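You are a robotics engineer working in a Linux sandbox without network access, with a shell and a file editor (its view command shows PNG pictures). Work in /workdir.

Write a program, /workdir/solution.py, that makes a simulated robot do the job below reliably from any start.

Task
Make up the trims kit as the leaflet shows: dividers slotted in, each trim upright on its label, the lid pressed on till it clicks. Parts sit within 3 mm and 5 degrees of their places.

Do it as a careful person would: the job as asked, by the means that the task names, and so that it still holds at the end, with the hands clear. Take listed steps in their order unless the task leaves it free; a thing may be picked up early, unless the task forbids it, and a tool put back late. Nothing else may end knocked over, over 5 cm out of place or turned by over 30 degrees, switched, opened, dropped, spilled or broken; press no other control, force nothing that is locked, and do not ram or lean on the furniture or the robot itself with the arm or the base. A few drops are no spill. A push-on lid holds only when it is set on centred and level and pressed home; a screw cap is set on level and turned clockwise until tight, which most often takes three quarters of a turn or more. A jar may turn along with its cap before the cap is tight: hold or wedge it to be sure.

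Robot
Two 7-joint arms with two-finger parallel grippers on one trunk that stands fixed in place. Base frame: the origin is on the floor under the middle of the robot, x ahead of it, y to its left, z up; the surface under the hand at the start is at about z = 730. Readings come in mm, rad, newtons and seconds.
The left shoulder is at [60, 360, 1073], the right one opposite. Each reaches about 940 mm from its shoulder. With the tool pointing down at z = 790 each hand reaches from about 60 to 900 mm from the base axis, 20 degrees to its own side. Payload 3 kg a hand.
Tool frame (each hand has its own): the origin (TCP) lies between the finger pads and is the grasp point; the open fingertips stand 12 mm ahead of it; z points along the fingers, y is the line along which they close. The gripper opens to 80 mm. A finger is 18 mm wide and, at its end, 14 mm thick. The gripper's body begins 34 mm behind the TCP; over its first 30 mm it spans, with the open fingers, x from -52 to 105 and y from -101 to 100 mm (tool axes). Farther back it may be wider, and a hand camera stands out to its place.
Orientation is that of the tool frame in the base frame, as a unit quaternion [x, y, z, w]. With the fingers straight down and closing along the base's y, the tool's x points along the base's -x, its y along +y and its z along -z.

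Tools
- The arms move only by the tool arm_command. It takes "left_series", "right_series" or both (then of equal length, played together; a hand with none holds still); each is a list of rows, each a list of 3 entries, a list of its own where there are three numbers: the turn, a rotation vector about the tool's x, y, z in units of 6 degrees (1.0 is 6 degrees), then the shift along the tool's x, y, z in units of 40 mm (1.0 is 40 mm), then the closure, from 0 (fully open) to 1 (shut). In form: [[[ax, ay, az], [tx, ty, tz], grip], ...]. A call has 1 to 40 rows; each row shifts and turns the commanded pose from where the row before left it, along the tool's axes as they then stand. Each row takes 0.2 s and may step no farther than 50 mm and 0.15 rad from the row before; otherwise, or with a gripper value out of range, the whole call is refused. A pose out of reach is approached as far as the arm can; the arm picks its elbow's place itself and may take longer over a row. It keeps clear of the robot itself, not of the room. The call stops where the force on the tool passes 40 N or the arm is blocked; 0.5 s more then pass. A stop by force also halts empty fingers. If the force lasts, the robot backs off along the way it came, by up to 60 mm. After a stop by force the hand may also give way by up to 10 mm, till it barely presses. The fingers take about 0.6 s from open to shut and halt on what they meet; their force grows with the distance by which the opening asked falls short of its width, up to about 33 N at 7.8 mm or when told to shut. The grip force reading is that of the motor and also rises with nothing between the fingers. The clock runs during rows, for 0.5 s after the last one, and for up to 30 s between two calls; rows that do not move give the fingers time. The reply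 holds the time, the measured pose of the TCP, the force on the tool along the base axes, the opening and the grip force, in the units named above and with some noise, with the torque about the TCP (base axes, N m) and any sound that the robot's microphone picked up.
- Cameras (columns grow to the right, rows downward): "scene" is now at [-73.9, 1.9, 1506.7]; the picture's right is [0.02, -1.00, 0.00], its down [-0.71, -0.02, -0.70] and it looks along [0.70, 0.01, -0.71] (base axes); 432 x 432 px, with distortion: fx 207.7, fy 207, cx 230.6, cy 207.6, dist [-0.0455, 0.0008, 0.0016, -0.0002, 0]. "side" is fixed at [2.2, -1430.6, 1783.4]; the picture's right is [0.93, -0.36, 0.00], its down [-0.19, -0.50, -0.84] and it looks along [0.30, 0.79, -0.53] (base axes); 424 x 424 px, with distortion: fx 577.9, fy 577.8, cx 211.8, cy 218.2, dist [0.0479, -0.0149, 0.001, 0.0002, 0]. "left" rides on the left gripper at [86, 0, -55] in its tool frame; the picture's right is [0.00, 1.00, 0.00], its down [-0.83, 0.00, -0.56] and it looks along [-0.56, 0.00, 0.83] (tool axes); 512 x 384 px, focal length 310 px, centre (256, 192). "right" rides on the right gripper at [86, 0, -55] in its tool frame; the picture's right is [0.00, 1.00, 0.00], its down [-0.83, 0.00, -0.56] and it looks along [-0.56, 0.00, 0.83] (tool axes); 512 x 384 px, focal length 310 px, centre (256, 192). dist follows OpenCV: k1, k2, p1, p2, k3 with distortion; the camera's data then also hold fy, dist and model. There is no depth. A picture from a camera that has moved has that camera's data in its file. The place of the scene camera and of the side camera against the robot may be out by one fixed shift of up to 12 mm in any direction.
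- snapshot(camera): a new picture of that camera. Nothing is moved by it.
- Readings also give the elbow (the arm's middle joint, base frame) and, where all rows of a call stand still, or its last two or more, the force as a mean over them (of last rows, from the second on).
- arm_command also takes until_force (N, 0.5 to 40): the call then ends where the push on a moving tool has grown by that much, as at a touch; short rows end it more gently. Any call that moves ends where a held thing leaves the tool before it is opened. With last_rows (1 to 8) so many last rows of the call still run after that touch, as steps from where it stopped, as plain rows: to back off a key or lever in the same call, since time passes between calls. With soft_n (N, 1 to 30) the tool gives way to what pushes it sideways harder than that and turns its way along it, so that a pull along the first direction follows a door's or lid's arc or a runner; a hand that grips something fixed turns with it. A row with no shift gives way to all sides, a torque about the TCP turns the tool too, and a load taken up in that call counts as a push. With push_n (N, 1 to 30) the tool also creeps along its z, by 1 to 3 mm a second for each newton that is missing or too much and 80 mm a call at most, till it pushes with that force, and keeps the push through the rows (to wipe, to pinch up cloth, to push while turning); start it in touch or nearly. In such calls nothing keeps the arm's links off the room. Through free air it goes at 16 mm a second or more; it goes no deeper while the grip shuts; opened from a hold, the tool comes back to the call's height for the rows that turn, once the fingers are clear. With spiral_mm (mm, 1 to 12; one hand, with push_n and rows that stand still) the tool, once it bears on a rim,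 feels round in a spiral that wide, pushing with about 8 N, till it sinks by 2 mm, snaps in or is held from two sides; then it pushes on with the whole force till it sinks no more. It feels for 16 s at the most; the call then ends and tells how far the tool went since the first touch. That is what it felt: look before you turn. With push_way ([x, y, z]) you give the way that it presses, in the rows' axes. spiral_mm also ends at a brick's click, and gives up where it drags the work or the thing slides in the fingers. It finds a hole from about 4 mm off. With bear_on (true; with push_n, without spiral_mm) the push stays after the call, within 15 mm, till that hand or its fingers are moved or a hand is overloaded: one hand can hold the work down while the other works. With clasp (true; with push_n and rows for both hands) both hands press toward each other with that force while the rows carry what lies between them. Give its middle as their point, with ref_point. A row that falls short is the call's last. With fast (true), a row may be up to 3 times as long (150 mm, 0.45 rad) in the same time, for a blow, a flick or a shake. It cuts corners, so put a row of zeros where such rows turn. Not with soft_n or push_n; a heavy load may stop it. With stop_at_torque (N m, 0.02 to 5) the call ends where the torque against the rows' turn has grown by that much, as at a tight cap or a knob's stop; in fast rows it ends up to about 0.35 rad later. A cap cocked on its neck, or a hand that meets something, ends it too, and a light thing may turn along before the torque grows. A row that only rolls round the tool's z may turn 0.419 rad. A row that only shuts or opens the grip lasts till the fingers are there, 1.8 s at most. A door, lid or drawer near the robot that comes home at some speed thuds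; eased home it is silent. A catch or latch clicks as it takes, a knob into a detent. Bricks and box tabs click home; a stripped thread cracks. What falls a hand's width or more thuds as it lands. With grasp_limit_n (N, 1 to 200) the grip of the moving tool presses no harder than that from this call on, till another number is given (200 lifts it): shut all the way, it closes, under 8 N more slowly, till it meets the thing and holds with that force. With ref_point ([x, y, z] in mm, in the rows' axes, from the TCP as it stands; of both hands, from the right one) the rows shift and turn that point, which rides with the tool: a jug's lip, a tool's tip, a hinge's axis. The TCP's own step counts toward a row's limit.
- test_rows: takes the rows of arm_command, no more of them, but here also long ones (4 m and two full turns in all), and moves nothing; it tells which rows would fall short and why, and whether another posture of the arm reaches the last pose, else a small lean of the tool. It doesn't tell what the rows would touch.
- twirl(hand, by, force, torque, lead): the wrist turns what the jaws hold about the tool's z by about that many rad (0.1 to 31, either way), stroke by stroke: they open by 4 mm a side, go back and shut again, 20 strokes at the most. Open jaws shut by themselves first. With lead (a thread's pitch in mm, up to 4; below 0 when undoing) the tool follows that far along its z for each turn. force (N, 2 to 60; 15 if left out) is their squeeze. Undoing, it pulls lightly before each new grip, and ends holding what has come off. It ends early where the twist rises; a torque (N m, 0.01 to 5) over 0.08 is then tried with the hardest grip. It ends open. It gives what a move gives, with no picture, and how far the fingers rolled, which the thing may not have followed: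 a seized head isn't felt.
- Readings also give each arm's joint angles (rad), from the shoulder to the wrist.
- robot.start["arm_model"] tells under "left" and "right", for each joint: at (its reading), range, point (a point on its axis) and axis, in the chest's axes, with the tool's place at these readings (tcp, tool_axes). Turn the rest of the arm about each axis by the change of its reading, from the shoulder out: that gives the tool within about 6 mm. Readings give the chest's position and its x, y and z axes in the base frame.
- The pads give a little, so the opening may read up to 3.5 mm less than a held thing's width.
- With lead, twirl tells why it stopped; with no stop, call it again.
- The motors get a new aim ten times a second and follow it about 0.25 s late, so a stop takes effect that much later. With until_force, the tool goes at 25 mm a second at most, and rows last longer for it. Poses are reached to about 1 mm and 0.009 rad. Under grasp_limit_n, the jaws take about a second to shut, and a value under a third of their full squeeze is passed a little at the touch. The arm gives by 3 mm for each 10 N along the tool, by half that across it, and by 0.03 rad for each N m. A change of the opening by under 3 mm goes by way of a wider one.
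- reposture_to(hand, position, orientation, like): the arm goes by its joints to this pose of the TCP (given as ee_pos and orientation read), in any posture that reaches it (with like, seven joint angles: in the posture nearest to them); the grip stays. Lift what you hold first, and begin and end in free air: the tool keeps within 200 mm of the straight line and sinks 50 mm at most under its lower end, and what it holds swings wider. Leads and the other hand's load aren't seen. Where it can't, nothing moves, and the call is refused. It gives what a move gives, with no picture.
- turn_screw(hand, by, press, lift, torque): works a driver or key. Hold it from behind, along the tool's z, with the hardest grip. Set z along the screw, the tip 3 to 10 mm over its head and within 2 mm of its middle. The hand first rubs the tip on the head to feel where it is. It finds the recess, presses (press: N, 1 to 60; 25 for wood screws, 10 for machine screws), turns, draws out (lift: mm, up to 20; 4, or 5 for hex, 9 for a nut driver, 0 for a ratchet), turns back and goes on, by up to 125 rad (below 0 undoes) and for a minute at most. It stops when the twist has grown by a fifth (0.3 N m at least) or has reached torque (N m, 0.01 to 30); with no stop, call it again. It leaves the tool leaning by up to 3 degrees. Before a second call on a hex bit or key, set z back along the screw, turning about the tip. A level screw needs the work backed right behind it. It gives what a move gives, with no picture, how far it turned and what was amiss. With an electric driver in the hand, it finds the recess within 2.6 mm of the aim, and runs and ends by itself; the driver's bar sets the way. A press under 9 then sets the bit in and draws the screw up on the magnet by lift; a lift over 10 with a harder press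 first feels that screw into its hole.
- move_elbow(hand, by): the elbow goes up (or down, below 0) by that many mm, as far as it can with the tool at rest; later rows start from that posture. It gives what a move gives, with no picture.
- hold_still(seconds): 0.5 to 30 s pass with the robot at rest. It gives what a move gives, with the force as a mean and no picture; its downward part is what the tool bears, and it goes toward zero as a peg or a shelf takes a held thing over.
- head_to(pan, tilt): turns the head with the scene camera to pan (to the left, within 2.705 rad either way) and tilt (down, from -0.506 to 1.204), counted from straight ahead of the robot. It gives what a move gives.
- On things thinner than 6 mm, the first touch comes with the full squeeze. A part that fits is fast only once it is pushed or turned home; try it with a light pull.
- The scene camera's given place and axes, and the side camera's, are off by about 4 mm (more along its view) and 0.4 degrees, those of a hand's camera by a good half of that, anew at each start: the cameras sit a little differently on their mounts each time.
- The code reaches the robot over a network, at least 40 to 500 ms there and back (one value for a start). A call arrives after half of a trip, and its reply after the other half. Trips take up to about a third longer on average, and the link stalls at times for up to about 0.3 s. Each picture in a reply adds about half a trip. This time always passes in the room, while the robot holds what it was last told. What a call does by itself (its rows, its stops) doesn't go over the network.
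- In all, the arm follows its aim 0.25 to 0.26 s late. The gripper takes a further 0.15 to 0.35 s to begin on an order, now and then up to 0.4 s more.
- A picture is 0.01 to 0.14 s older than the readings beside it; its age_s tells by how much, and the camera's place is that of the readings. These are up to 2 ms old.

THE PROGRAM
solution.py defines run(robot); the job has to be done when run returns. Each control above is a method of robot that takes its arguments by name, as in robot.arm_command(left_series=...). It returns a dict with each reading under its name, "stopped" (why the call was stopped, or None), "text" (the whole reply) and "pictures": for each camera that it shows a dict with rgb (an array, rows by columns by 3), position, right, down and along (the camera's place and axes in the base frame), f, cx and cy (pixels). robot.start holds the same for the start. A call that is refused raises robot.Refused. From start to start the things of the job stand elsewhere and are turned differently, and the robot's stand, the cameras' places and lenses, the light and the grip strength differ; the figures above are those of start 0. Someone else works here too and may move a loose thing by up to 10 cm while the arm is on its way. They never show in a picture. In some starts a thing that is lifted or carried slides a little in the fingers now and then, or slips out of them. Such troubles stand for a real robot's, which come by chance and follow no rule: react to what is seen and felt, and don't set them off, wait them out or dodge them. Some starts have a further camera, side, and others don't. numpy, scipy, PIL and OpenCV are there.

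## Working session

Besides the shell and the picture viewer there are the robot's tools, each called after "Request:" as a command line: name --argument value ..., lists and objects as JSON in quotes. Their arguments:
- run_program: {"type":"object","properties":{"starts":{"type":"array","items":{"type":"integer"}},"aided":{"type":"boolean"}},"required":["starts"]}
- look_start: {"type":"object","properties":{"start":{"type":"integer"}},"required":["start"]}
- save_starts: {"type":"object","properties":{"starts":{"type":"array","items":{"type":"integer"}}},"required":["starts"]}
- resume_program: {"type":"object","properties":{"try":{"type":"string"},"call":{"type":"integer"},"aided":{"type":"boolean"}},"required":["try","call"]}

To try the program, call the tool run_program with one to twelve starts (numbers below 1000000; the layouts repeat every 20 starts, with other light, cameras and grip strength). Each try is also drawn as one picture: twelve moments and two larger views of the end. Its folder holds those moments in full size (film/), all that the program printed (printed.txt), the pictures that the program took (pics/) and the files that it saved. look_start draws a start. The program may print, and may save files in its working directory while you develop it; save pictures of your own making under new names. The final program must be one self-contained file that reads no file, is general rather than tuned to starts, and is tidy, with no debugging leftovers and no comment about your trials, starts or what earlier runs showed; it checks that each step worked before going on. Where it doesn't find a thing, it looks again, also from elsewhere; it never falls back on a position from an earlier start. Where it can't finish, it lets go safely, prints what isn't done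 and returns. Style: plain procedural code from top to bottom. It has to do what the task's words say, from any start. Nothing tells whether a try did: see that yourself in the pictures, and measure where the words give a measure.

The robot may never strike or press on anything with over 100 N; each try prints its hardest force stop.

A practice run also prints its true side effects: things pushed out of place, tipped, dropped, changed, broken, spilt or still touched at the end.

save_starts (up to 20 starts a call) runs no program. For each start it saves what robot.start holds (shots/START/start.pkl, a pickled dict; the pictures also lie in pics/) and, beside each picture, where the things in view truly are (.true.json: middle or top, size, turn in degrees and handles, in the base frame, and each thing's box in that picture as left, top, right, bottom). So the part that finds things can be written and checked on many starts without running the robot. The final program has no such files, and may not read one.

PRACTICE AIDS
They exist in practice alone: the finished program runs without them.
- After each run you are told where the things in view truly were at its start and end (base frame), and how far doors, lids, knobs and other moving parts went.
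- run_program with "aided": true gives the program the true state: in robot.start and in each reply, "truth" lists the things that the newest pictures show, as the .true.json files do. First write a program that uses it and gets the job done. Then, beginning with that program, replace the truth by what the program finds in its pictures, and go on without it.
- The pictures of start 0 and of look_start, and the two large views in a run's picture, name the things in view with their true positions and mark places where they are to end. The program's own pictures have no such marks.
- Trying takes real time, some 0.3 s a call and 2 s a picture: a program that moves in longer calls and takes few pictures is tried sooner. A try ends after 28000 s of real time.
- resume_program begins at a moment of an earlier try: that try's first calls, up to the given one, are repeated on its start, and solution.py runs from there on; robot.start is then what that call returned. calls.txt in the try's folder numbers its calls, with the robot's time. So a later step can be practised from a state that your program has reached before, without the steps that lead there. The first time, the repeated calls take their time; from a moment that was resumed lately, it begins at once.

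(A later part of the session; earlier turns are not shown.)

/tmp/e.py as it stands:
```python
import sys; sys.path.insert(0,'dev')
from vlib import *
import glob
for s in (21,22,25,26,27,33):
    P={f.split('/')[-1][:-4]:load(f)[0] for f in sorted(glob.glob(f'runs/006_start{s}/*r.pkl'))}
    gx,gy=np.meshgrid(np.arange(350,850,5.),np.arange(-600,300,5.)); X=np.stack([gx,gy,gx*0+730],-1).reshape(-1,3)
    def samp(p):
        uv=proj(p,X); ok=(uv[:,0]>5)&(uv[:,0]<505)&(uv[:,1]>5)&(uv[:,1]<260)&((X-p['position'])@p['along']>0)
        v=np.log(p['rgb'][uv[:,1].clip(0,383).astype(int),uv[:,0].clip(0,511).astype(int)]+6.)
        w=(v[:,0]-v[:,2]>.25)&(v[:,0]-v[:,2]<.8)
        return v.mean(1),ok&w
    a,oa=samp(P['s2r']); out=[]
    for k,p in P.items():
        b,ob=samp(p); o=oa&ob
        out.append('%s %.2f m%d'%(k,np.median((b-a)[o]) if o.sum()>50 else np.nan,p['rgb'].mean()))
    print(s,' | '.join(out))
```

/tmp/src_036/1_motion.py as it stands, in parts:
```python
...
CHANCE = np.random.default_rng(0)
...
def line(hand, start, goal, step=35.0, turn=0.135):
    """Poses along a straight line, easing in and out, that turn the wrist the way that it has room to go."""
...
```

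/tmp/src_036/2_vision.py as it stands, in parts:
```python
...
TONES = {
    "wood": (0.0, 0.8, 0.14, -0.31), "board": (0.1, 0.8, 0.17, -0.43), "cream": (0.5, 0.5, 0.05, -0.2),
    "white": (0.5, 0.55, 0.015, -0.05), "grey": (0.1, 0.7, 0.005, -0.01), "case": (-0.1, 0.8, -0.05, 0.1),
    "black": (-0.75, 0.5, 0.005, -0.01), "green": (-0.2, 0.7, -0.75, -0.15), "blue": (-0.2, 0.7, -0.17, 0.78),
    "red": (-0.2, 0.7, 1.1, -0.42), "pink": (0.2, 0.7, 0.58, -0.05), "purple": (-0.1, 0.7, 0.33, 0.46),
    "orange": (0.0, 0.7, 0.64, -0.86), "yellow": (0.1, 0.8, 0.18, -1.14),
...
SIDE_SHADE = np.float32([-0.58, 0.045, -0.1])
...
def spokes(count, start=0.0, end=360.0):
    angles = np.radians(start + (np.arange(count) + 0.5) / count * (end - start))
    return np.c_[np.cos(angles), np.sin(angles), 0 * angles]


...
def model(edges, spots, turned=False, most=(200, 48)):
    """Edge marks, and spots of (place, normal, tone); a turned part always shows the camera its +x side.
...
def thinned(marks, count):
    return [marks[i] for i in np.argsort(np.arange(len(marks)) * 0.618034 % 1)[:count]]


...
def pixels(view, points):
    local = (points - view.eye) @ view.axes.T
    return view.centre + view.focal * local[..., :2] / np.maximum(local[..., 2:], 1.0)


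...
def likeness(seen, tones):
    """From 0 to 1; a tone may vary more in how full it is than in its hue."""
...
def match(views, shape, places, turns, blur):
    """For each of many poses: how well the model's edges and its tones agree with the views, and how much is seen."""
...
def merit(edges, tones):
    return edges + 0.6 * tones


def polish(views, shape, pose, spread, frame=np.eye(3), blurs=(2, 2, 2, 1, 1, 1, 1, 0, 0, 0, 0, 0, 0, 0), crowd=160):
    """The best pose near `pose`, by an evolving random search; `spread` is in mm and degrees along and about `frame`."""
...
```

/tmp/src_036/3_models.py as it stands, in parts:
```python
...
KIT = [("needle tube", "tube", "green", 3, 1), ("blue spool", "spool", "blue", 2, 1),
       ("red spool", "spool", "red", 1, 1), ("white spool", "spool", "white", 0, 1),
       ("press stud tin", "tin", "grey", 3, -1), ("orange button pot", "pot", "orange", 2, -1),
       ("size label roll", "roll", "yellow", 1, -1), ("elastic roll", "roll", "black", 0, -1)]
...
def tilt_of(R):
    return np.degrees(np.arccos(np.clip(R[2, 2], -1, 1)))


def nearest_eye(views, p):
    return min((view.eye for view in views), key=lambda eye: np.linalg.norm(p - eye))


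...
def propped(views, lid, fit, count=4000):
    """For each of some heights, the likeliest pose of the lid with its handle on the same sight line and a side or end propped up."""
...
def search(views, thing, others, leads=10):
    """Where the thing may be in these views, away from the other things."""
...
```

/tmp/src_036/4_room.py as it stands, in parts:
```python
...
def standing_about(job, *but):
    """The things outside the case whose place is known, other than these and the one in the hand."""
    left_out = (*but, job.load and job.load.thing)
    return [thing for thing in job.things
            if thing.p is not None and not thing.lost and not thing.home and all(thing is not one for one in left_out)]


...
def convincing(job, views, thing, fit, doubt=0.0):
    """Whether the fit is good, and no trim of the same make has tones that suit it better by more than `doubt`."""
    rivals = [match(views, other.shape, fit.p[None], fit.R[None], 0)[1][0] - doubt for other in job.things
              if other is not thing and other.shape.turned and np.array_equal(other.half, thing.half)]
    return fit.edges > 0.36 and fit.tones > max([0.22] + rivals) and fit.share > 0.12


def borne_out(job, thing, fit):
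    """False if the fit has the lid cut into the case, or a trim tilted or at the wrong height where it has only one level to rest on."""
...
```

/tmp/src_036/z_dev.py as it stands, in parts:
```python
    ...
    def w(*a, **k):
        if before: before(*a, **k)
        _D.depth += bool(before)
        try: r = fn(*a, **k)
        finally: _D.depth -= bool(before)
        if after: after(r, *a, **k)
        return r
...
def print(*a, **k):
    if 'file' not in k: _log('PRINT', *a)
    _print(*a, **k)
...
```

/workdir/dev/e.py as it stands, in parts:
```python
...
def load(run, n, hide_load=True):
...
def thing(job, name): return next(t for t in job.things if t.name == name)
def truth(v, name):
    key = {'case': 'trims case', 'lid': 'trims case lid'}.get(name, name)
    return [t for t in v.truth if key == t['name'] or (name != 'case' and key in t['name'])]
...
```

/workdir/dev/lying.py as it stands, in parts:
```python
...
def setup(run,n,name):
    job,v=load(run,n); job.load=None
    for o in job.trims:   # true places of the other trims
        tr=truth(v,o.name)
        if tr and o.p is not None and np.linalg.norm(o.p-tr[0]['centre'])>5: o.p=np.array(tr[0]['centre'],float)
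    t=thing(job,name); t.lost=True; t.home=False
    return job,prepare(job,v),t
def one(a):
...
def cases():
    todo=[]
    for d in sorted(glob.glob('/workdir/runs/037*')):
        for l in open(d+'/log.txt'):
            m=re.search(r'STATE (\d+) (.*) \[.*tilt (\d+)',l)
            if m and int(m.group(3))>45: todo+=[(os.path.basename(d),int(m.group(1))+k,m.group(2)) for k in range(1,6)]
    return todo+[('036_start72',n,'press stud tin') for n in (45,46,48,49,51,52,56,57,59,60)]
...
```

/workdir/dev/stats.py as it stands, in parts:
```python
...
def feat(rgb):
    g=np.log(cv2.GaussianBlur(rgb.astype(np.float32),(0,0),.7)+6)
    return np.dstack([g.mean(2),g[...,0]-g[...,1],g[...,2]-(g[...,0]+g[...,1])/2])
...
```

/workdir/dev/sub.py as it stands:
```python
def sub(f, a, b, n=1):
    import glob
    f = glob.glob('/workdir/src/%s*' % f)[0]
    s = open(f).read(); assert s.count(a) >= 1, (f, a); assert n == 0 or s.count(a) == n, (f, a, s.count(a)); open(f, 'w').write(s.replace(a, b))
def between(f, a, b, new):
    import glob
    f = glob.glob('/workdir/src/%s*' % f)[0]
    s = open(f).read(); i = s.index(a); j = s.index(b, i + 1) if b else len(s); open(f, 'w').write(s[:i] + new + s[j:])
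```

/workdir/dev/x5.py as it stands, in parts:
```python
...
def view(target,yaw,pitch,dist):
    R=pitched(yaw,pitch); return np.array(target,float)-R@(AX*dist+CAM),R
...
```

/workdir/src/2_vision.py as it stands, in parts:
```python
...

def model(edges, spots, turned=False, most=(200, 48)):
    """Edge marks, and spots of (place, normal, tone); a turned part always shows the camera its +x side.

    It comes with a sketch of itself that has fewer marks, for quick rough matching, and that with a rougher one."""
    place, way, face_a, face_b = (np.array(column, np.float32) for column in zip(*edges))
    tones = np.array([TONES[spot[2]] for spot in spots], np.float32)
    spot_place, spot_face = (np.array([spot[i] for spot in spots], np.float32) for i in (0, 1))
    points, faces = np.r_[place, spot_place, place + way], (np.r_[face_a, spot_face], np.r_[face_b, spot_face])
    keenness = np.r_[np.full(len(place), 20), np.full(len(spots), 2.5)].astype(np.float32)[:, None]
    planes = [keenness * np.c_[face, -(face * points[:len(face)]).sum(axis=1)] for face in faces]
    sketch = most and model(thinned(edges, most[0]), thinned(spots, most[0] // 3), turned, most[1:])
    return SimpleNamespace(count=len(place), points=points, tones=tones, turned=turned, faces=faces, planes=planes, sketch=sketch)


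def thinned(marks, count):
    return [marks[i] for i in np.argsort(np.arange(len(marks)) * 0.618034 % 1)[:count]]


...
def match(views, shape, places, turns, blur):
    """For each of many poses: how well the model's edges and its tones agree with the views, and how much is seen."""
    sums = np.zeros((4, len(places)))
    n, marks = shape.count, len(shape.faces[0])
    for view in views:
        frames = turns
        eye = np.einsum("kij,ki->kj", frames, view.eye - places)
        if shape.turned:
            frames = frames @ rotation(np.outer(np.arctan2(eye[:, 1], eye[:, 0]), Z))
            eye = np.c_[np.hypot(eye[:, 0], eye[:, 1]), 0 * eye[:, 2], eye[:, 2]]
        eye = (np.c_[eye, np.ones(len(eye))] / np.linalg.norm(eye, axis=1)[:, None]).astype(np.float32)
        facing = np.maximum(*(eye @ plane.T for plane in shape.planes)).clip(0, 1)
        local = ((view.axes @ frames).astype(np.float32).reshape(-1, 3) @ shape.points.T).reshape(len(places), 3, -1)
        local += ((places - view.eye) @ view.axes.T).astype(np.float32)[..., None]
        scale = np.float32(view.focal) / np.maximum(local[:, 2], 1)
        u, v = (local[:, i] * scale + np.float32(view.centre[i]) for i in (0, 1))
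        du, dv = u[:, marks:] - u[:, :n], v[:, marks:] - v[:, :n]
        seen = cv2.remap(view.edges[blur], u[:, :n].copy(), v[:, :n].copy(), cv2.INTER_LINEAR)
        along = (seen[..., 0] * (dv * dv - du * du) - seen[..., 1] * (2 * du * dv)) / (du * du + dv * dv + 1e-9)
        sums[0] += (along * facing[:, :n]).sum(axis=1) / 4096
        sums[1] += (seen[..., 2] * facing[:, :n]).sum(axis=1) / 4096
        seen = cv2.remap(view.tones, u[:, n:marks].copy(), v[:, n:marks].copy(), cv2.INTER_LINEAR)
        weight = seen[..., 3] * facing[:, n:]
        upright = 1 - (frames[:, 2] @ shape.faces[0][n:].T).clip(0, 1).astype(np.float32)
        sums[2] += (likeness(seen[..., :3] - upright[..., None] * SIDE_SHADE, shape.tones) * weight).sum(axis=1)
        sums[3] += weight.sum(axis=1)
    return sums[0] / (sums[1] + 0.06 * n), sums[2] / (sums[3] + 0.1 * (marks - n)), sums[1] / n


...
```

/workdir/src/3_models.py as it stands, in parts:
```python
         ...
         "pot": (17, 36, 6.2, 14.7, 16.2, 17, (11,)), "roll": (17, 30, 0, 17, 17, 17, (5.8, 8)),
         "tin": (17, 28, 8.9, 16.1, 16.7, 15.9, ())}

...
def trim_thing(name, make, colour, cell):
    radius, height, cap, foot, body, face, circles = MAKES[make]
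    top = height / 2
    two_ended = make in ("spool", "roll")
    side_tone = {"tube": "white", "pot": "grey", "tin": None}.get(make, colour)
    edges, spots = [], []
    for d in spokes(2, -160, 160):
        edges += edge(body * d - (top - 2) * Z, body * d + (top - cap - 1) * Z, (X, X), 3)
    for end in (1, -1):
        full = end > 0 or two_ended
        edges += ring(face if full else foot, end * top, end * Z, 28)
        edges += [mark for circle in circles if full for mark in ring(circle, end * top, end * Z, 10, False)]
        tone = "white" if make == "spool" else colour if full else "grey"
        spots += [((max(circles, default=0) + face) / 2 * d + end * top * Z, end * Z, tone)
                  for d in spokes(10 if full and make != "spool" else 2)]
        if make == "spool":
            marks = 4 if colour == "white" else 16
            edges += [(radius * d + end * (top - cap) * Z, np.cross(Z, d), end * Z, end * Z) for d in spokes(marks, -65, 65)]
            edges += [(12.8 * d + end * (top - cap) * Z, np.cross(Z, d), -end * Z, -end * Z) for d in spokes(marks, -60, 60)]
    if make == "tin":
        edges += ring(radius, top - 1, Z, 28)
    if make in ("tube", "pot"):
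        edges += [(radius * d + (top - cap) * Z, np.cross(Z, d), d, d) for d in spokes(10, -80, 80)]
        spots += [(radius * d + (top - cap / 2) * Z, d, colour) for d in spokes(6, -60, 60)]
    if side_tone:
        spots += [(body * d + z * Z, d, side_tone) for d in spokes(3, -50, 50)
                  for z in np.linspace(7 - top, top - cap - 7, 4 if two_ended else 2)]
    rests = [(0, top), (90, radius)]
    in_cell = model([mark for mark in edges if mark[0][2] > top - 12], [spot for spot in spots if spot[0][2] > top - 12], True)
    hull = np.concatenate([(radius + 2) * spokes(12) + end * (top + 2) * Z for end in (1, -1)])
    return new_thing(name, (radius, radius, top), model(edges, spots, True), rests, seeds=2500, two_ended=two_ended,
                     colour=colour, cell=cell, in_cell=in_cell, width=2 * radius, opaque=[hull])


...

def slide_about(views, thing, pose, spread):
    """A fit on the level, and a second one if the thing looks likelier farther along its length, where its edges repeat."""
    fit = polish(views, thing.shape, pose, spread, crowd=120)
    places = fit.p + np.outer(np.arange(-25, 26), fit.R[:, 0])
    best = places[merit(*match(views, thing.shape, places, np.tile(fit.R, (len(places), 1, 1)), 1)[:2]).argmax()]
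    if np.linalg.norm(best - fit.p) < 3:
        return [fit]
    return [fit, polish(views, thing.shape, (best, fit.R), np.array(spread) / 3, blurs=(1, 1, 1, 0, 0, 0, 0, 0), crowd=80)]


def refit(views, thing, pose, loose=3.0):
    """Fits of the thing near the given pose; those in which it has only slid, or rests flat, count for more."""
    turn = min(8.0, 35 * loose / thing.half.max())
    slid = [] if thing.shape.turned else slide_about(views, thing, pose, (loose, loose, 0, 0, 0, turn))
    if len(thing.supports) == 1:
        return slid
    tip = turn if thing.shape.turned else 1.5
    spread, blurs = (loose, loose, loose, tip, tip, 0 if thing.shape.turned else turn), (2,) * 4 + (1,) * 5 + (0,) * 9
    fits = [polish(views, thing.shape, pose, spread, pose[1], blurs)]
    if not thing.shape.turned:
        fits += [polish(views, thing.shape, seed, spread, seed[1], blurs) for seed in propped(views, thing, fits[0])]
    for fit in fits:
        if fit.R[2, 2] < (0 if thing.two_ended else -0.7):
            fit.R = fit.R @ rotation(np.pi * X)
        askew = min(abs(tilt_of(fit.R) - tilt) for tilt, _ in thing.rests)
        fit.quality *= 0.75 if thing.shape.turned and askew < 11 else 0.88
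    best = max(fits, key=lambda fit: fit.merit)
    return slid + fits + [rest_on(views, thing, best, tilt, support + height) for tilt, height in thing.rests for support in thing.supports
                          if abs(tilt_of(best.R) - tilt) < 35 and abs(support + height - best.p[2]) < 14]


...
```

View /workdir/v/m1.png

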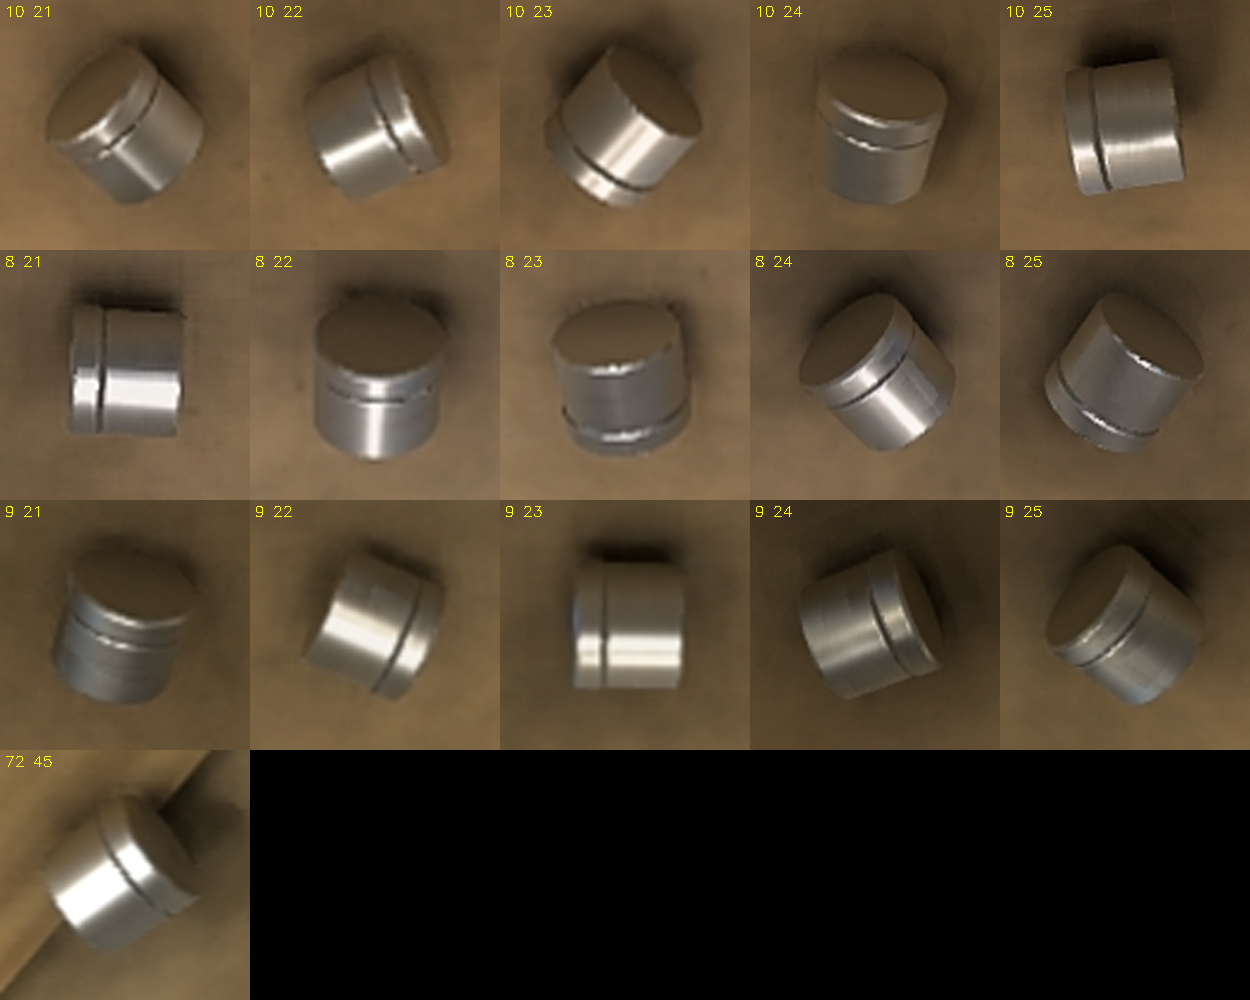

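```bash
cd /workdir && python3 - <<'EOF'
import sys; sys.path.insert(0,'dev')
from sub import *
# model: mirror flag, gentler ramp for the end faces of turned parts
between('2_', 'def model(', 'def thinned(', '''def model(edges, spots, turned=False, shiny=False, most=(200, 48)):
    """Edge marks, and spots of (place, normal, tone); a turned part always shows the camera its +x side.

    A shiny part has a tone of its own only where it faces up; elsewhere it mirrors the table.
    The model comes with a sketch of itself that has fewer marks, for quick rough matching, and that with a rougher one."""
    place, way, face_a, face_b = (np.array(column, np.float32) for column in zip(*edges))
    tones = np.array([TONES[spot[2]] for spot in spots], np.float32)
    spot_place, spot_face = (np.array([spot[i] for spot in spots], np.float32) for i in (0, 1))
    points, faces = np.r_[place, spot_place, place + way], (np.r_[face_a, spot_face], np.r_[face_b, spot_face])
    # How soon a mark counts as its face turns to the camera; a round end seen edge on is just a line.
    keenness = [np.r_[20 - 17 * turned * np.abs(face[:, 2]), np.full(len(spots), 2.5)].astype(np.float32) for face in (face_a, face_b)]
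    planes = [keen[:, None] * np.c_[face, -(face * points[:len(face)]).sum(axis=1)] for keen, face in zip(keenness, faces)]
    sketch = most and model(thinned(edges, most[0]), thinned(spots, most[0] // 3), turned, shiny, most[1:])
    return SimpleNamespace(count=len(place), points=points, tones=tones, turned=turned, shiny=shiny, faces=faces, planes=planes,
                           sketch=sketch)


''')
sub('2_', '''        weight = seen[..., 3] * facing[:, n:]
        upright = 1 - (frames[:, 2] @ shape.faces[0][n:].T).clip(0, 1).astype(np.float32)
''', '''        upright = 1 - (frames[:, 2] @ shape.faces[0][n:].T).clip(0, 1).astype(np.float32)
        weight = seen[..., 3] * facing[:, n:] * (1 - 2 * shape.shiny * upright).clip(0)
''')
sub('3_', '''    side_tone = {"tube": "white", "pot": "grey", "tin": None}.get(make, colour)
''', '''    side_tone = {"tube": "white", "pot": "grey"}.get(make, colour)
''')
sub('3_', '''    if make in ("tube", "pot"):
        edges += [(radius * d + (top - cap) * Z, np.cross(Z, d), d, d) for d in spokes(10, -80, 80)]
        spots += [(radius * d + (top - cap / 2) * Z, d, colour) for d in spokes(6, -60, 60)]
    if side_tone:
        spots += [(body * d + z * Z, d, side_tone) for d in spokes(3, -50, 50)
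                  for z in np.linspace(7 - top, top - cap - 7, 4 if two_ended else 2)]
''', '''    if not two_ended:
        edges += [(radius * d + (top - cap) * Z, np.cross(Z, d), d, d) for d in spokes(10, -80, 80)]
        spots += [(radius * d + (top - cap / 2) * Z, d, colour) for d in spokes(6, -60, 60)]
    spots += [(body * d + z * Z, d, side_tone) for d in spokes(3, -50, 50)
              for z in np.linspace(7 - top, top - cap - 7, 4 if two_ended else 2)]
''')
sub('3_', '''    in_cell = model([mark for mark in edges if mark[0][2] > top - 12], [spot for spot in spots if spot[0][2] > top - 12], True)
''', '''    shape, in_cell = (model(*([mark for mark in marks if mark[0][2] > lowest] for marks in (edges, spots)), True, make == "tin")
                      for lowest in (-np.inf, top - 12))
''')
sub('3_', 'model(edges, spots, True), rests, seeds=2500', 'shape, rests, seeds=2500')
sub('3_', '"tin": (17, 28, 8.9,', '"tin": (17, 28, 8.5,')
sub('3_', '''def slide_about(''', '''def toppled(views, trim, fit, count=4000):
    """The likeliest poses of the trim near the same sight line: standing, and lying with its top to each of four sides."""
    ways = CHANCE.integers(5, size=count)
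    tilts, heights = np.array(trim.rests)[ways.clip(0, 1)].T
    turns = Rotation.from_euler("yz", np.c_[tilts, 90 * (ways + CHANCE.random(count))], degrees=True).as_matrix()
    ray = fit.p - nearest_eye(views, fit.p)
    rises = CHANCE.choice(trim.supports, count) + heights - fit.p[2]
    places = fit.p + np.outer(rises / ray[2], ray) + CHANCE.normal(0, (4, 4, 0), (count, 3))
    worth = merit(*match(views, trim.shape.sketch, places, turns, 2)[:2])
    return [(places[i], turns[i]) for i in (np.argmax(worth + 9 * (ways == way)) for way in range(5))]


def slide_about(''')
sub('3_', '''    if not thing.shape.turned:
        fits += [polish(views, thing.shape, seed, spread, seed[1], blurs) for seed in propped(views, thing, fits[0])]
''', '''    if not thing.shape.turned or fits[0].edges < 0.7:
        seeds = (toppled if thing.shape.turned else propped)(views, thing, fits[0])
        fits += [polish(views, thing.shape, seed, spread, seed[1], blurs) for seed in seeds]
''')
EOF
time python3 dev/lying.py
```

```text
elastic roll {'ok': 12, 'rough': 3}
needle tube {'ok': 10, 'absent': 4, 'FALSE': 1}
orange button pot {'ok': 18, 'FALSE': 1, 'miss': 1}
press stud tin {'ok': 14, 'FALSE': 9, 'absent': 2}
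red spool {'ok': 20}
size label roll {'ok': 14, 'rough': 1}
white spool {'ok': 20}
037_start10 37 size label roll rough dist 330 [ 2.3 -2.6 -6. ] tilt 90 e0.53 t0.66 s0.53
037_start10 43 elastic roll rough dist 322 [-1.5  0.5  2. ] tilt 90 e0.49 t0.44 s0.51
037_start11 52 needle tube FALSE dist 1291 [688.2 418.5 753.3] tilt 34 e0.41 t0.32 s0.40
037_start8 21 press stud tin FALSE dist 303 [649.1 478.  747. ] tilt 90 e0.50 t0.47 s0.49
037_start8 28 orange button pot FALSE dist 303 [939.7 492.4 744.4] tilt 75 e0.38 t0.32 s0.61
037_start9 22 press stud tin FALSE dist 307 [ 766.3 -250.9  740.1] tilt 8 e0.45 t0.53 s0.61
037_start9 30 orange button pot miss dist 316 
037_start9 38 elastic roll rough dist 325 [5.3 0.4 2. ] tilt 90 e0.59 t0.55 s0.40
037_start9 39 elastic roll rough dist 202 [  1.3  -3.1 -10.5] tilt 27 e0.75 t0.63 s0.63
036_start72 46 press stud tin FALSE dist 234 [1036.5   60.8  743.4] tilt 114 e0.55 t0.51 s0.62
036_start72 49 press stud tin FALSE dist 208 [893.2  47.2 759.1] tilt 107 e0.49 t0.44 s0.61
036_start72 51 press stud tin FALSE dist 220 [891.9  47.6 761.6] tilt 27 e0.41 t0.67 s0.78
036_start72 52 press stud tin FALSE dist 267 [1030.    65.2  751.8] tilt 116 e0.58 t0.52 s0.62
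036_start72 56 press stud tin FALSE dist 798 [ 896.6 -336.8  755. ] tilt 98 e0.97 t0.30 s0.42
036_start72 57 press stud tin FALSE dist 701 [ 895.7 -333.   752.7] tilt 20 e0.37 t0.55 s0.77
036_start72 59 press stud tin FALSE dist 737 [ 894.4 -323.6  752.1] tilt 106 e0.63 t0.50 s0.61
real	1m18.878s
user	2m26.324s
sys	0m2.836s
```

```bash
cd /workdir && cat > dev/feat.py <<'EOF'
import sys; sys.path.insert(0,'/workdir/dev')
from lying import *
def around(view, trim, fit, grow, count=48):
    r,_,h=trim.half
    pts=np.concatenate([(r+grow)*spokes(24)+e*(h+grow)*Z for e in (1,-1)])
    hull=cv2.convexHull(pixels(view,fit.p+pts@fit.R.T).astype(np.float32))[:,0]
    hull=np.r_[hull,hull[:1]]; s=np.r_[0,np.cumsum(np.linalg.norm(np.diff(hull,axis=0),axis=1))]
    at=np.linspace(0,s[-1],count,endpoint=False)
    P=np.c_[np.interp(at,s,hull[:,0]),np.interp(at,s,hull[:,1])]
    return P.astype(np.float32)
def feats(view,trim,fit):
    P=around(view,trim,fit,-0.4); d=np.roll(P,-1,0)-np.roll(P,1,0); du,dv=d.T
    seen=cv2.remap(view.edges[1],P[None,:,0].copy(),P[None,:,1].copy(),cv2.INTER_LINEAR)[0]/4096
    al=(seen[:,0]*(dv*dv-du*du)-seen[:,1]*2*du*dv)/(du*du+dv*dv); w=seen[:,2]
    Q=around(view,trim,fit,6)
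    t=cv2.remap(view.tones,Q[None,:,0].copy(),Q[None,:,1].copy(),cv2.INTER_LINEAR)[0]
    own=np.max([likeness(t,tone) for tone in np.unique(trim.shape.tones,axis=0)],axis=0)
    wood=np.maximum(likeness(t,TONES['wood']),likeness(t[:,:3]-SIDE_SHADE*1.5,TONES['wood']))
    return al.sum()/(w.sum()+1), ((al>0.15)*w).sum()/(w.sum()+1), ((own>np.maximum(wood,0.15))*t[:,3]).sum()/(t[:,3].sum()+1), ((wood>0.3)*t[:,3]).sum()/(t[:,3].sum()+1)
def two(a):
    run,n,name=a
    job,v,t=setup(run,n,name); tr=truth(v,name)
    others=[o for o in standing_about(job,t) if o.name!='board']
    out=[]; done=[]
    for f in sorted(search([v],t,others),key=lambda f:-f.quality):
        if convincing(job,[v],t,f) and all(np.linalg.norm(f.p-p)>20 for p in done):
            done.append(f.p)
            out.append((bool(tr) and np.linalg.norm(f.p-tr[0]['centre'])<20,name,run,n,f.edges,f.tones,*feats(v,t,f),tilt_of(f.R),borne_out(job,t,f),f.p))
    return out
if __name__=='__main__':
    rng=np.random.default_rng(0); todo=cases()
    runs=[os.path.basename(d) for d in sorted(glob.glob('/workdir/runs/03[56]*'))]
    for k in range(260):
        run=rng.choice(runs); n=int(rng.choice([rng.integers(1,13),rng.integers(13,45)]))
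        todo.append((run,n,KIT[rng.choice(8,p=np.array([2,1,1,3,6,2,1,3])/19)][0]))
    R=[r for o in Pool(2).map(two,todo,4) for r in o]
    pickle.dump(R,open('/tmp/feat.pkl','wb'))
EOF
time python3 dev/feat.py && python3 - <<'EOF'
import pickle, numpy as np
np.set_printoptions(suppress=True, precision=2, linewidth=200)
R=pickle.load(open('/tmp/feat.pkl','rb'))
T=[r for r in R if r[0]]; F=[r for r in R if not r[0]]
print(len(T),len(F))
print('true percentiles  e t outline frac own wood'); print(np.percentile([r[4:10] for r in T],[0,2,5,10,50,90,95,98,100],axis=0))
for r in sorted(T,key=lambda r:r[7])[:8]: print('T',*r[1:4],np.array(r[4:11]),r[11])
for r in sorted(T,key=lambda r:-r[8])[:6]: print('T',*r[1:4],np.array(r[4:11]),r[11])
for r in F: print('F',*r[1:4],np.array(r[4:11]),r[11],r[12].round())
EOF
```

```text
multiprocessing.pool.RemoteTraceback: 
"""
Traceback (most recent call last):
  File "/workdir/dev/feat.py", line 22, in two
    job,v,t=setup(run,n,name); tr=truth(v,name)
            ~~~~~^^^^^^^^^^^^
  File "/workdir/dev/lying.py", line 6, in setup
    job,v=load(run,n); job.load=None
          ~~~~^^^^^^^
  File "/workdir/dev/e.py", line 8, in load
    d = pickle.load(open(f'/workdir/runs/{run}/v{n:03d}.pkl', 'rb'))
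                    ~~~~^^^^^^^^^^^^^^^^^^^^^^^^^^^^^^^^^^^^^^^^^^^
FileNotFoundError: [Errno 2] No such file or directory: '/workdir/runs/035_start69/v038.pkl'
"""

The above exception was the direct cause of the following exception:

Traceback (most recent call last):
  File "/workdir/dev/feat.py", line 36, in <module>
    R=[r for o in Pool(2).map(two,todo,4) for r in o]
                  ~~~~~~~~~~~^^^^^^^^^^^^
FileNotFoundError: [Errno 2] No such file or directory: '/workdir/runs/035_start69/v038.pkl'

real	4m38.324s
user	8m55.517s
sys	0m9.466s
```

```bash
cd /workdir && sed -i "s/glob.glob('\/workdir\/runs\/03\[56\]\*'))\]/glob.glob('\/workdir\/runs\/03[56]*')) if os.path.exists(d+'\/v045.pkl')]/" dev/feat.py && cat > dev/feat2.py <<'EOF'
import pickle, numpy as np
np.set_printoptions(suppress=True, precision=2, linewidth=200)
R=pickle.load(open('/tmp/feat.pkl','rb'))
T=[r for r in R if r[0]]; F=[r for r in R if not r[0]]
print(len(T),len(F))
print('true percentiles  e t outline frac own wood'); print(np.percentile([r[4:10] for r in T],[0,2,5,10,50,90,95,98,100],axis=0))
for r in sorted(T,key=lambda r:r[7])[:8]: print('T',*r[1:4],np.array(r[4:11]),r[11])
for r in sorted(T,key=lambda r:-r[8])[:6]: print('T',*r[1:4],np.array(r[4:11]),r[11])
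for r in sorted(F,key=lambda r:-r[7])[:45]: print('F',*r[1:4],np.array(r[4:11]),r[11],r[12].round())
EOF
time python3 dev/feat.py && python3 dev/feat2.py
```

```text
171 170
true percentiles  e t outline frac own wood
[[0.39 0.24 0.49 0.82 0.   0.65]
 [0.47 0.3  0.58 0.84 0.   0.8 ]
 [0.56 0.34 0.64 0.85 0.   0.89]
 [0.61 0.39 0.67 0.88 0.   0.95]
 [0.77 0.55 0.82 0.96 0.   0.98]
 [0.93 0.7  1.04 0.98 0.   0.98]
 [0.96 0.74 1.05 0.98 0.01 0.98]
 [1.02 0.76 1.09 0.98 0.13 0.98]
 [1.13 0.78 1.15 0.98 0.33 0.98]]
T press stud tin 037_start10 24 [ 0.57  0.58  0.68  0.82  0.    0.98 90.  ] True
T elastic roll 037_start10 43 [ 0.48  0.56  0.49  0.82  0.    0.98 25.92] False
T red spool 037_start9 52 [ 0.59  0.66  0.64  0.82  0.    0.98 90.  ] True
T red spool 037_start11 53 [ 0.65  0.56  0.64  0.84  0.    0.98 90.  ] True
T red spool 037_start8 46 [ 0.67  0.56  0.67  0.84  0.    0.98 90.  ] True
T press stud tin 037_start9 23 [ 0.49  0.35  0.62  0.84  0.    0.98 90.  ] True
T elastic roll 037_start9 38 [ 0.59  0.55  0.67  0.84  0.    0.98 90.  ] False
T press stud tin 036_start72 45 [ 0.46  0.4   0.52  0.84  0.    0.98 90.  ] True
T blue spool 036_start75 6 [0.72 0.64 0.7  0.96 0.33 0.65 0.  ] True
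T elastic roll 035_start65 17 [ 0.76  0.41  1.05  0.94  0.26  0.7  20.7 ] True
T needle tube 037_start10 50 [ 0.6   0.42  0.58  0.86  0.18  0.8  26.15] True
T needle tube 035_start65 4 [0.67 0.59 0.74 0.94 0.16 0.73 0.  ] True
T orange button pot 037_start8 29 [ 0.84  0.51  0.83  0.96  0.08  0.9  90.  ] True
T red spool 035_start64 12 [0.82 0.7  0.74 0.94 0.08 0.9  0.  ] True
F white spool 035_start66 7 [ 0.97  0.58  1.06  0.98  0.    0.84 20.07] True [586. 259. 755.]
F press stud tin 036_start74 7 [0.54 0.63 0.75 0.98 0.   0.98 0.  ] True [637. 417. 744.]
F elastic roll 036_start78 11 [0.54 0.24 0.71 0.98 0.   0.98 8.55] True [705. 477. 740.]
F press stud tin 036_start72 7 [ 0.86  0.43  1.    0.98  0.06  0.9  15.55] True [570. 357. 758.]
F press stud tin 036_start77 1 [0.49 0.54 0.73 0.98 0.   0.98 0.  ] True [468. 286. 744.]
F white spool 035_start65 9 [ 0.91  0.57  1.04  0.98  0.    0.98 14.96] True [682. 161. 761.]
F white spool 036_start75 7 [ 1.    0.54  1.1   0.98  0.    0.84 20.51] True [570. 222. 760.]
F press stud tin 036_start72 7 [ 0.86  0.43  1.    0.98  0.08  0.9  15.5 ] True [570. 357. 759.]
F white spool 035_start68 8 [ 0.72  0.35  0.71  0.98  0.    0.98 35.35] True [ 482. -117.  744.]
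F press stud tin 035_start68 4 [0.43 0.55 0.74 0.98 0.   0.98 0.  ] True [455. -33. 744.]
F press stud tin 035_start71 12 [ 0.78  0.6   0.9   0.98  0.16  0.8  24.32] True [ 781. -156.  759.]
F white spool 035_start67 7 [ 1.04  0.54  1.06  0.98  0.    0.82 21.98] True [491. 400. 750.]
F press stud tin 036_start73 11 [0.6  0.46 0.74 0.96 0.   0.96 0.  ] True [641. 568. 744.]
F press stud tin 036_start73 7 [0.5  0.56 0.8  0.96 0.   0.98 0.  ] True [584. 363. 744.]
F press stud tin 035_start71 1 [0.48 0.51 0.74 0.96 0.   0.98 0.  ] True [475.  37. 744.]
F press stud tin 036_start77 1 [  0.51   0.5    0.74   0.96   0.     0.98 103.91] True [503.  56. 746.]
F press stud tin 035_start71 1 [0.48 0.51 0.74 0.96 0.   0.98 0.  ] True [475.  37. 744.]
F press stud tin 036_start77 9 [0.57 0.52 0.72 0.96 0.   0.98 0.  ] True [776. 324. 744.]
F white spool 035_start71 5 [ 0.47  0.46  0.81  0.94  0.01  0.96 80.97] True [624. 296. 745.]
F elastic roll 036_start75 7 [ 0.54  0.27  0.64  0.94  0.    0.95 39.44] True [545.  14. 742.]
F press stud tin 035_start71 1 [0.57 0.54 0.7  0.94 0.   0.98 0.  ] True [592. 159. 744.]
F white spool 036_start78 17 [ 0.61  0.31  0.69  0.94  0.    0.98 24.48] True [578.  -9. 760.]
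F press stud tin 036_start72 6 [0.44 0.51 0.75 0.94 0.01 0.96 0.  ] True [469. 199. 744.]
F white spool 035_start66 14 [0.52 0.59 0.62 0.93 0.   0.94 5.46] True [482.  35. 747.]
F elastic roll 036_start75 21 [ 0.53  0.34  0.77  0.93  0.    0.93 90.  ] False [ 576. -119.  755.]
F press stud tin 036_start74 9 [0.58 0.63 0.61 0.92 0.   0.98 0.  ] True [895. 315. 744.]
F press stud tin 035_start68 1 [0.5  0.51 0.66 0.92 0.   0.98 0.  ] True [575. 209. 744.]
F press stud tin 036_start73 3 [0.52 0.44 0.62 0.92 0.   0.98 0.  ] True [653. 569. 744.]
F press stud tin 036_start78 11 [ 0.55  0.57  0.67  0.92  0.    0.98 18.15] True [813. 462. 743.]
F press stud tin 035_start71 1 [0.57 0.54 0.7  0.92 0.   0.98 0.  ] True [592. 159. 744.]
F white spool 037_start10 63 [0.37 0.47 0.56 0.9  0.   0.98 6.85] False [636. 159. 759.]
F press stud tin 035_start68 1 [0.52 0.51 0.71 0.9  0.   0.98 0.  ] True [560. 127. 744.]
F white spool 036_start78 2 [ 0.42  0.23  0.58  0.89  0.    0.97 90.  ] True [ 611. -353.  752.]
F press stud tin 036_start74 8 [ 0.46  0.45  0.54  0.89  0.    0.96 41.65] True [665. -23. 740.]
F press stud tin 036_start78 4 [ 0.61  0.27  0.66  0.88  0.    0.89 41.51] True [623. 141. 757.]
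F needle tube 035_start65 4 [  0.4    0.41   0.54   0.88   0.     0.54 116.47] True [650. -11. 748.]
F red spool 037_start10 57 [ 0.41  0.67  0.53  0.86  0.    0.98 80.26] False [422. 288. 760.]
F orange button pot 035_start71 26 [0.47 0.29 0.49 0.86 0.05 0.91 0.  ] False [ 762. -167.  756.]
F press stud tin 035_start65 39 [ 0.46  0.53  0.6   0.84  0.95  0.   23.73] False [ 967. -161.  751.]
F press stud tin 036_start74 8 [ 0.46  0.42  0.56  0.84  0.    0.96 43.68] True [657. -36. 755.]
F white spool 036_start76 5 [0.36 0.37 0.48 0.84 0.   0.98 0.  ] True [653. 426. 749.]
F needle tube 036_start73 7 [ 0.57  0.39  0.53  0.83  0.08  0.92 66.18] True [444. 290. 748.]
F press stud tin 036_start73 39 [ 0.45  0.68  0.48  0.83  0.58  0.38 10.69] False [ 884. -480.  744.]
F white spool 036_start77 43 [ 0.46  0.23  0.58  0.79  0.88  0.05 89.41] False [840.  -6. 756.]
F press stud tin 036_start73 39 [ 0.41  0.67  0.44  0.79  0.58  0.39 10.57] False [ 867. -466.  746.]
real	3m57.340s
user	7m37.327s
sys	0m7.964s
```

```bash
cd /workdir && python3 - <<'EOF'
s=open('dev/lying.py').read()
s=s.replace('''    for o in job.trims:   # true places of the other trims
''','''    if n<=18:
        for t,(_,p,R,home) in zip(job.things,pickle.load(open(f'/workdir/runs/{run}/v021.pkl','rb'))['things']): t.p,t.R=p,R
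    for o in job.trims:   # true places of the other trims
''')
open('dev/lying.py','w').write(s)
EOF
time python3 dev/feat.py && python3 dev/feat2.py
```

```text
174 130
true percentiles  e t outline frac own wood
[[0.39 0.25 0.52 0.8  0.   0.59]
 [0.45 0.3  0.6  0.82 0.   0.78]
 [0.53 0.34 0.64 0.84 0.   0.87]
 [0.61 0.39 0.68 0.88 0.   0.94]
 [0.77 0.55 0.82 0.96 0.   0.98]
 [0.93 0.7  1.04 0.98 0.   0.98]
 [0.96 0.74 1.06 0.98 0.01 0.98]
 [1.02 0.76 1.09 0.98 0.12 0.98]
 [1.13 0.78 1.14 0.98 0.35 0.98]]
T elastic roll 037_start9 38 [ 0.58  0.54  0.68  0.8   0.    0.98 90.  ] False
T press stud tin 037_start10 24 [ 0.57  0.58  0.68  0.82  0.    0.98 90.  ] True
T press stud tin 037_start9 21 [ 0.54  0.4   0.58  0.82  0.    0.98 90.  ] True
T red spool 037_start9 52 [ 0.59  0.66  0.64  0.82  0.    0.98 90.  ] True
T orange button pot 036_start75 21 [ 0.4   0.26  0.54  0.83  0.35  0.59 85.54] False
T red spool 037_start11 53 [ 0.65  0.56  0.64  0.84  0.    0.98 90.  ] True
T red spool 037_start8 46 [ 0.67  0.56  0.67  0.84  0.    0.98 90.  ] True
T press stud tin 037_start9 23 [ 0.49  0.35  0.62  0.84  0.    0.98 90.  ] True
T orange button pot 036_start75 21 [ 0.4   0.26  0.54  0.83  0.35  0.59 85.54] False
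T blue spool 036_start75 6 [0.72 0.64 0.7  0.96 0.33 0.65 0.  ] True
T elastic roll 035_start65 17 [ 0.85  0.37  1.05  0.94  0.28  0.68 15.46] False
T needle tube 035_start65 4 [0.67 0.59 0.74 0.94 0.14 0.76 0.  ] True
T orange button pot 035_start71 26 [0.7  0.27 0.72 0.93 0.09 0.87 0.  ] True
T orange button pot 037_start8 29 [ 0.84  0.51  0.83  0.96  0.08  0.9  90.  ] True
F needle tube 035_start65 4 [ 0.77  0.39  0.89  0.98  0.39  0.55 46.77] False [ 640. -223.  738.]
F elastic roll 036_start75 21 [ 0.53  0.35  0.77  0.93  0.    0.93 90.  ] False [ 575. -120.  755.]
F white spool 037_start10 63 [ 0.39  0.46  0.56  0.92  0.    0.98 12.23] False [634. 161. 764.]
F orange button pot 036_start77 6 [ 0.46  0.46  0.63  0.91  0.29  0.68 69.45] True [785. 134. 744.]
F white spool 036_start78 2 [ 0.42  0.24  0.54  0.9   0.    0.97 90.  ] False [ 617. -350.  744.]
F orange button pot 035_start71 26 [0.47 0.29 0.5  0.88 0.06 0.9  0.  ] False [ 762. -167.  756.]
F elastic roll 035_start70 22 [ 0.4   0.27  0.52  0.88  0.81  0.   71.42] False [452. 109. 757.]
F needle tube 036_start72 17 [ 0.65  0.39  0.81  0.87  0.    0.96 78.65] False [582. -27. 754.]
F needle tube 037_start10 50 [ 0.6   0.42  0.55  0.84  0.16  0.82 26.02] True [ 541. -150.  753.]
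F white spool 036_start77 43 [ 0.48  0.34  0.57  0.83  0.41  0.14 22.08] False [ 645. -241.  752.]
F needle tube 036_start72 21 [ 0.47  0.25  0.57  0.82  0.01  0.87 40.6 ] False [ 893. -173.  751.]
F press stud tin 036_start73 39 [ 0.44  0.68  0.49  0.8   0.58  0.39 10.64] False [ 884. -480.  744.]
F press stud tin 035_start65 35 [ 0.45  0.32  0.77  0.78  0.21  0.42 24.81] False [746. -81. 754.]
F white spool 037_start11 61 [ 0.6   0.25  0.61  0.75  0.14  0.81 23.31] True [841.   9. 754.]
F needle tube 035_start64 13 [ 0.4   0.26  0.53  0.74  0.57  0.32 25.47] True [ 559. -346.  755.]
F white spool 036_start75 29 [ 0.63  0.52  0.63  0.74  0.86  0.   42.68] False [ 849. -156.  760.]
F white spool 036_start78 2 [ 0.53  0.33  0.7   0.72  0.    0.81 75.67] False [ 282. -271.  745.]
F white spool 035_start70 10 [ 0.41  0.7   0.51  0.72  0.32  0.5  90.  ] True [ 837. -189.  752.]
F press stud tin 036_start72 9 [  0.69   0.54   0.52   0.71   0.49   0.39 104.93] False [1011.   64.  759.]
F white spool 037_start10 66 [ 0.51  0.48  0.63  0.71  0.04  0.92 83.3 ] True [840. 205. 760.]
F press stud tin 036_start76 22 [ 0.52  0.23  0.54  0.7   0.62  0.15 90.  ] False [522.  62. 755.]
F elastic roll 036_start69 2 [ 0.49  0.55  0.43  0.69  0.35  0.57 15.87] False [ 281. -306.  754.]
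F needle tube 037_start10 52 [ 0.55  0.27  0.3   0.69  0.12  0.8  34.95] False [ 541. -140.  762.]
F orange button pot 037_start8 28 [ 0.42  0.26  0.32  0.69  0.22  0.76 30.87] False [579. 443. 749.]
F press stud tin 035_start71 3 [ 0.39  0.4   0.54  0.69  0.28  0.47 94.73] False [307. 447. 762.]
F needle tube 036_start76 12 [ 0.44  0.39  0.47  0.68  0.62  0.34 77.52] False [841. 134. 748.]
F needle tube 036_start77 10 [ 0.38  0.34  0.45  0.68  0.71  0.29 79.67] False [ 839. -168.  749.]
F needle tube 036_start72 2 [ 0.67  0.25  0.6   0.68  0.17  0.75 17.18] False [ 285. -250.  747.]
F elastic roll 037_start10 46 [ 0.47  0.57  0.51  0.67  0.49  0.47 90.  ] True [389.  -5. 747.]
F white spool 035_start66 31 [ 0.42  0.32  0.46  0.66  0.1   0.4  21.12] False [286. -59. 758.]
F needle tube 035_start64 13 [ 0.43  0.42  0.39  0.66  0.11  0.84 27.32] True [ 563. -477.  754.]
F needle tube 036_start77 4 [ 0.38  0.33  0.47  0.66  0.    0.96 34.55] False [ 573. -463.  744.]
F press stud tin 037_start8 21 [ 0.5   0.47  0.53  0.65  0.27  0.39 90.  ] True [649. 478. 747.]
F press stud tin 036_start72 9 [ 0.73  0.47  0.52  0.65  0.49  0.31 82.57] False [1027.   57.  748.]
F press stud tin 036_start78 4 [  0.63   0.3    0.68   0.65   0.19   0.75 100.43] False [285.  42. 757.]
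F white spool 035_start70 6 [ 0.44  0.45  0.45  0.65  0.63  0.34 81.45] False [836. 130. 753.]
F white spool 035_start67 7 [ 0.74  0.32  0.49  0.65  0.53  0.42 82.72] True [839. 104. 756.]
F white spool 036_start77 43 [ 0.42  0.29  0.48  0.64  0.15  0.37 26.64] True [ 625. -264.  741.]
F white spool 035_start71 11 [ 0.36  0.56  0.61  0.64  0.18  0.75 83.96] False [1037.  110.  753.]
F press stud tin 037_start8 21 [ 0.5   0.47  0.55  0.63  0.27  0.42 90.  ] False [641. 459. 755.]
F white spool 036_start78 17 [ 0.4   0.38  0.62  0.63  0.2   0.73 90.  ] False [888.  75. 752.]
F elastic roll 037_start9 37 [ 0.46  0.35  0.49  0.63  0.59  0.27 90.  ] True [434. 681. 747.]
F press stud tin 036_start74 7 [ 0.42  0.5   0.43  0.63  0.49  0.49 33.76] False [596.  71. 754.]
F elastic roll 036_start74 14 [ 0.7   0.24  0.63  0.63  0.24  0.55 89.52] False [800. 202. 740.]
F white spool 037_start9 61 [ 0.51  0.47  0.6   0.63  0.28  0.52 86.33] False [305. 310. 756.]
real	4m3.917s
user	7m51.301s
sys	0m8.010s
```

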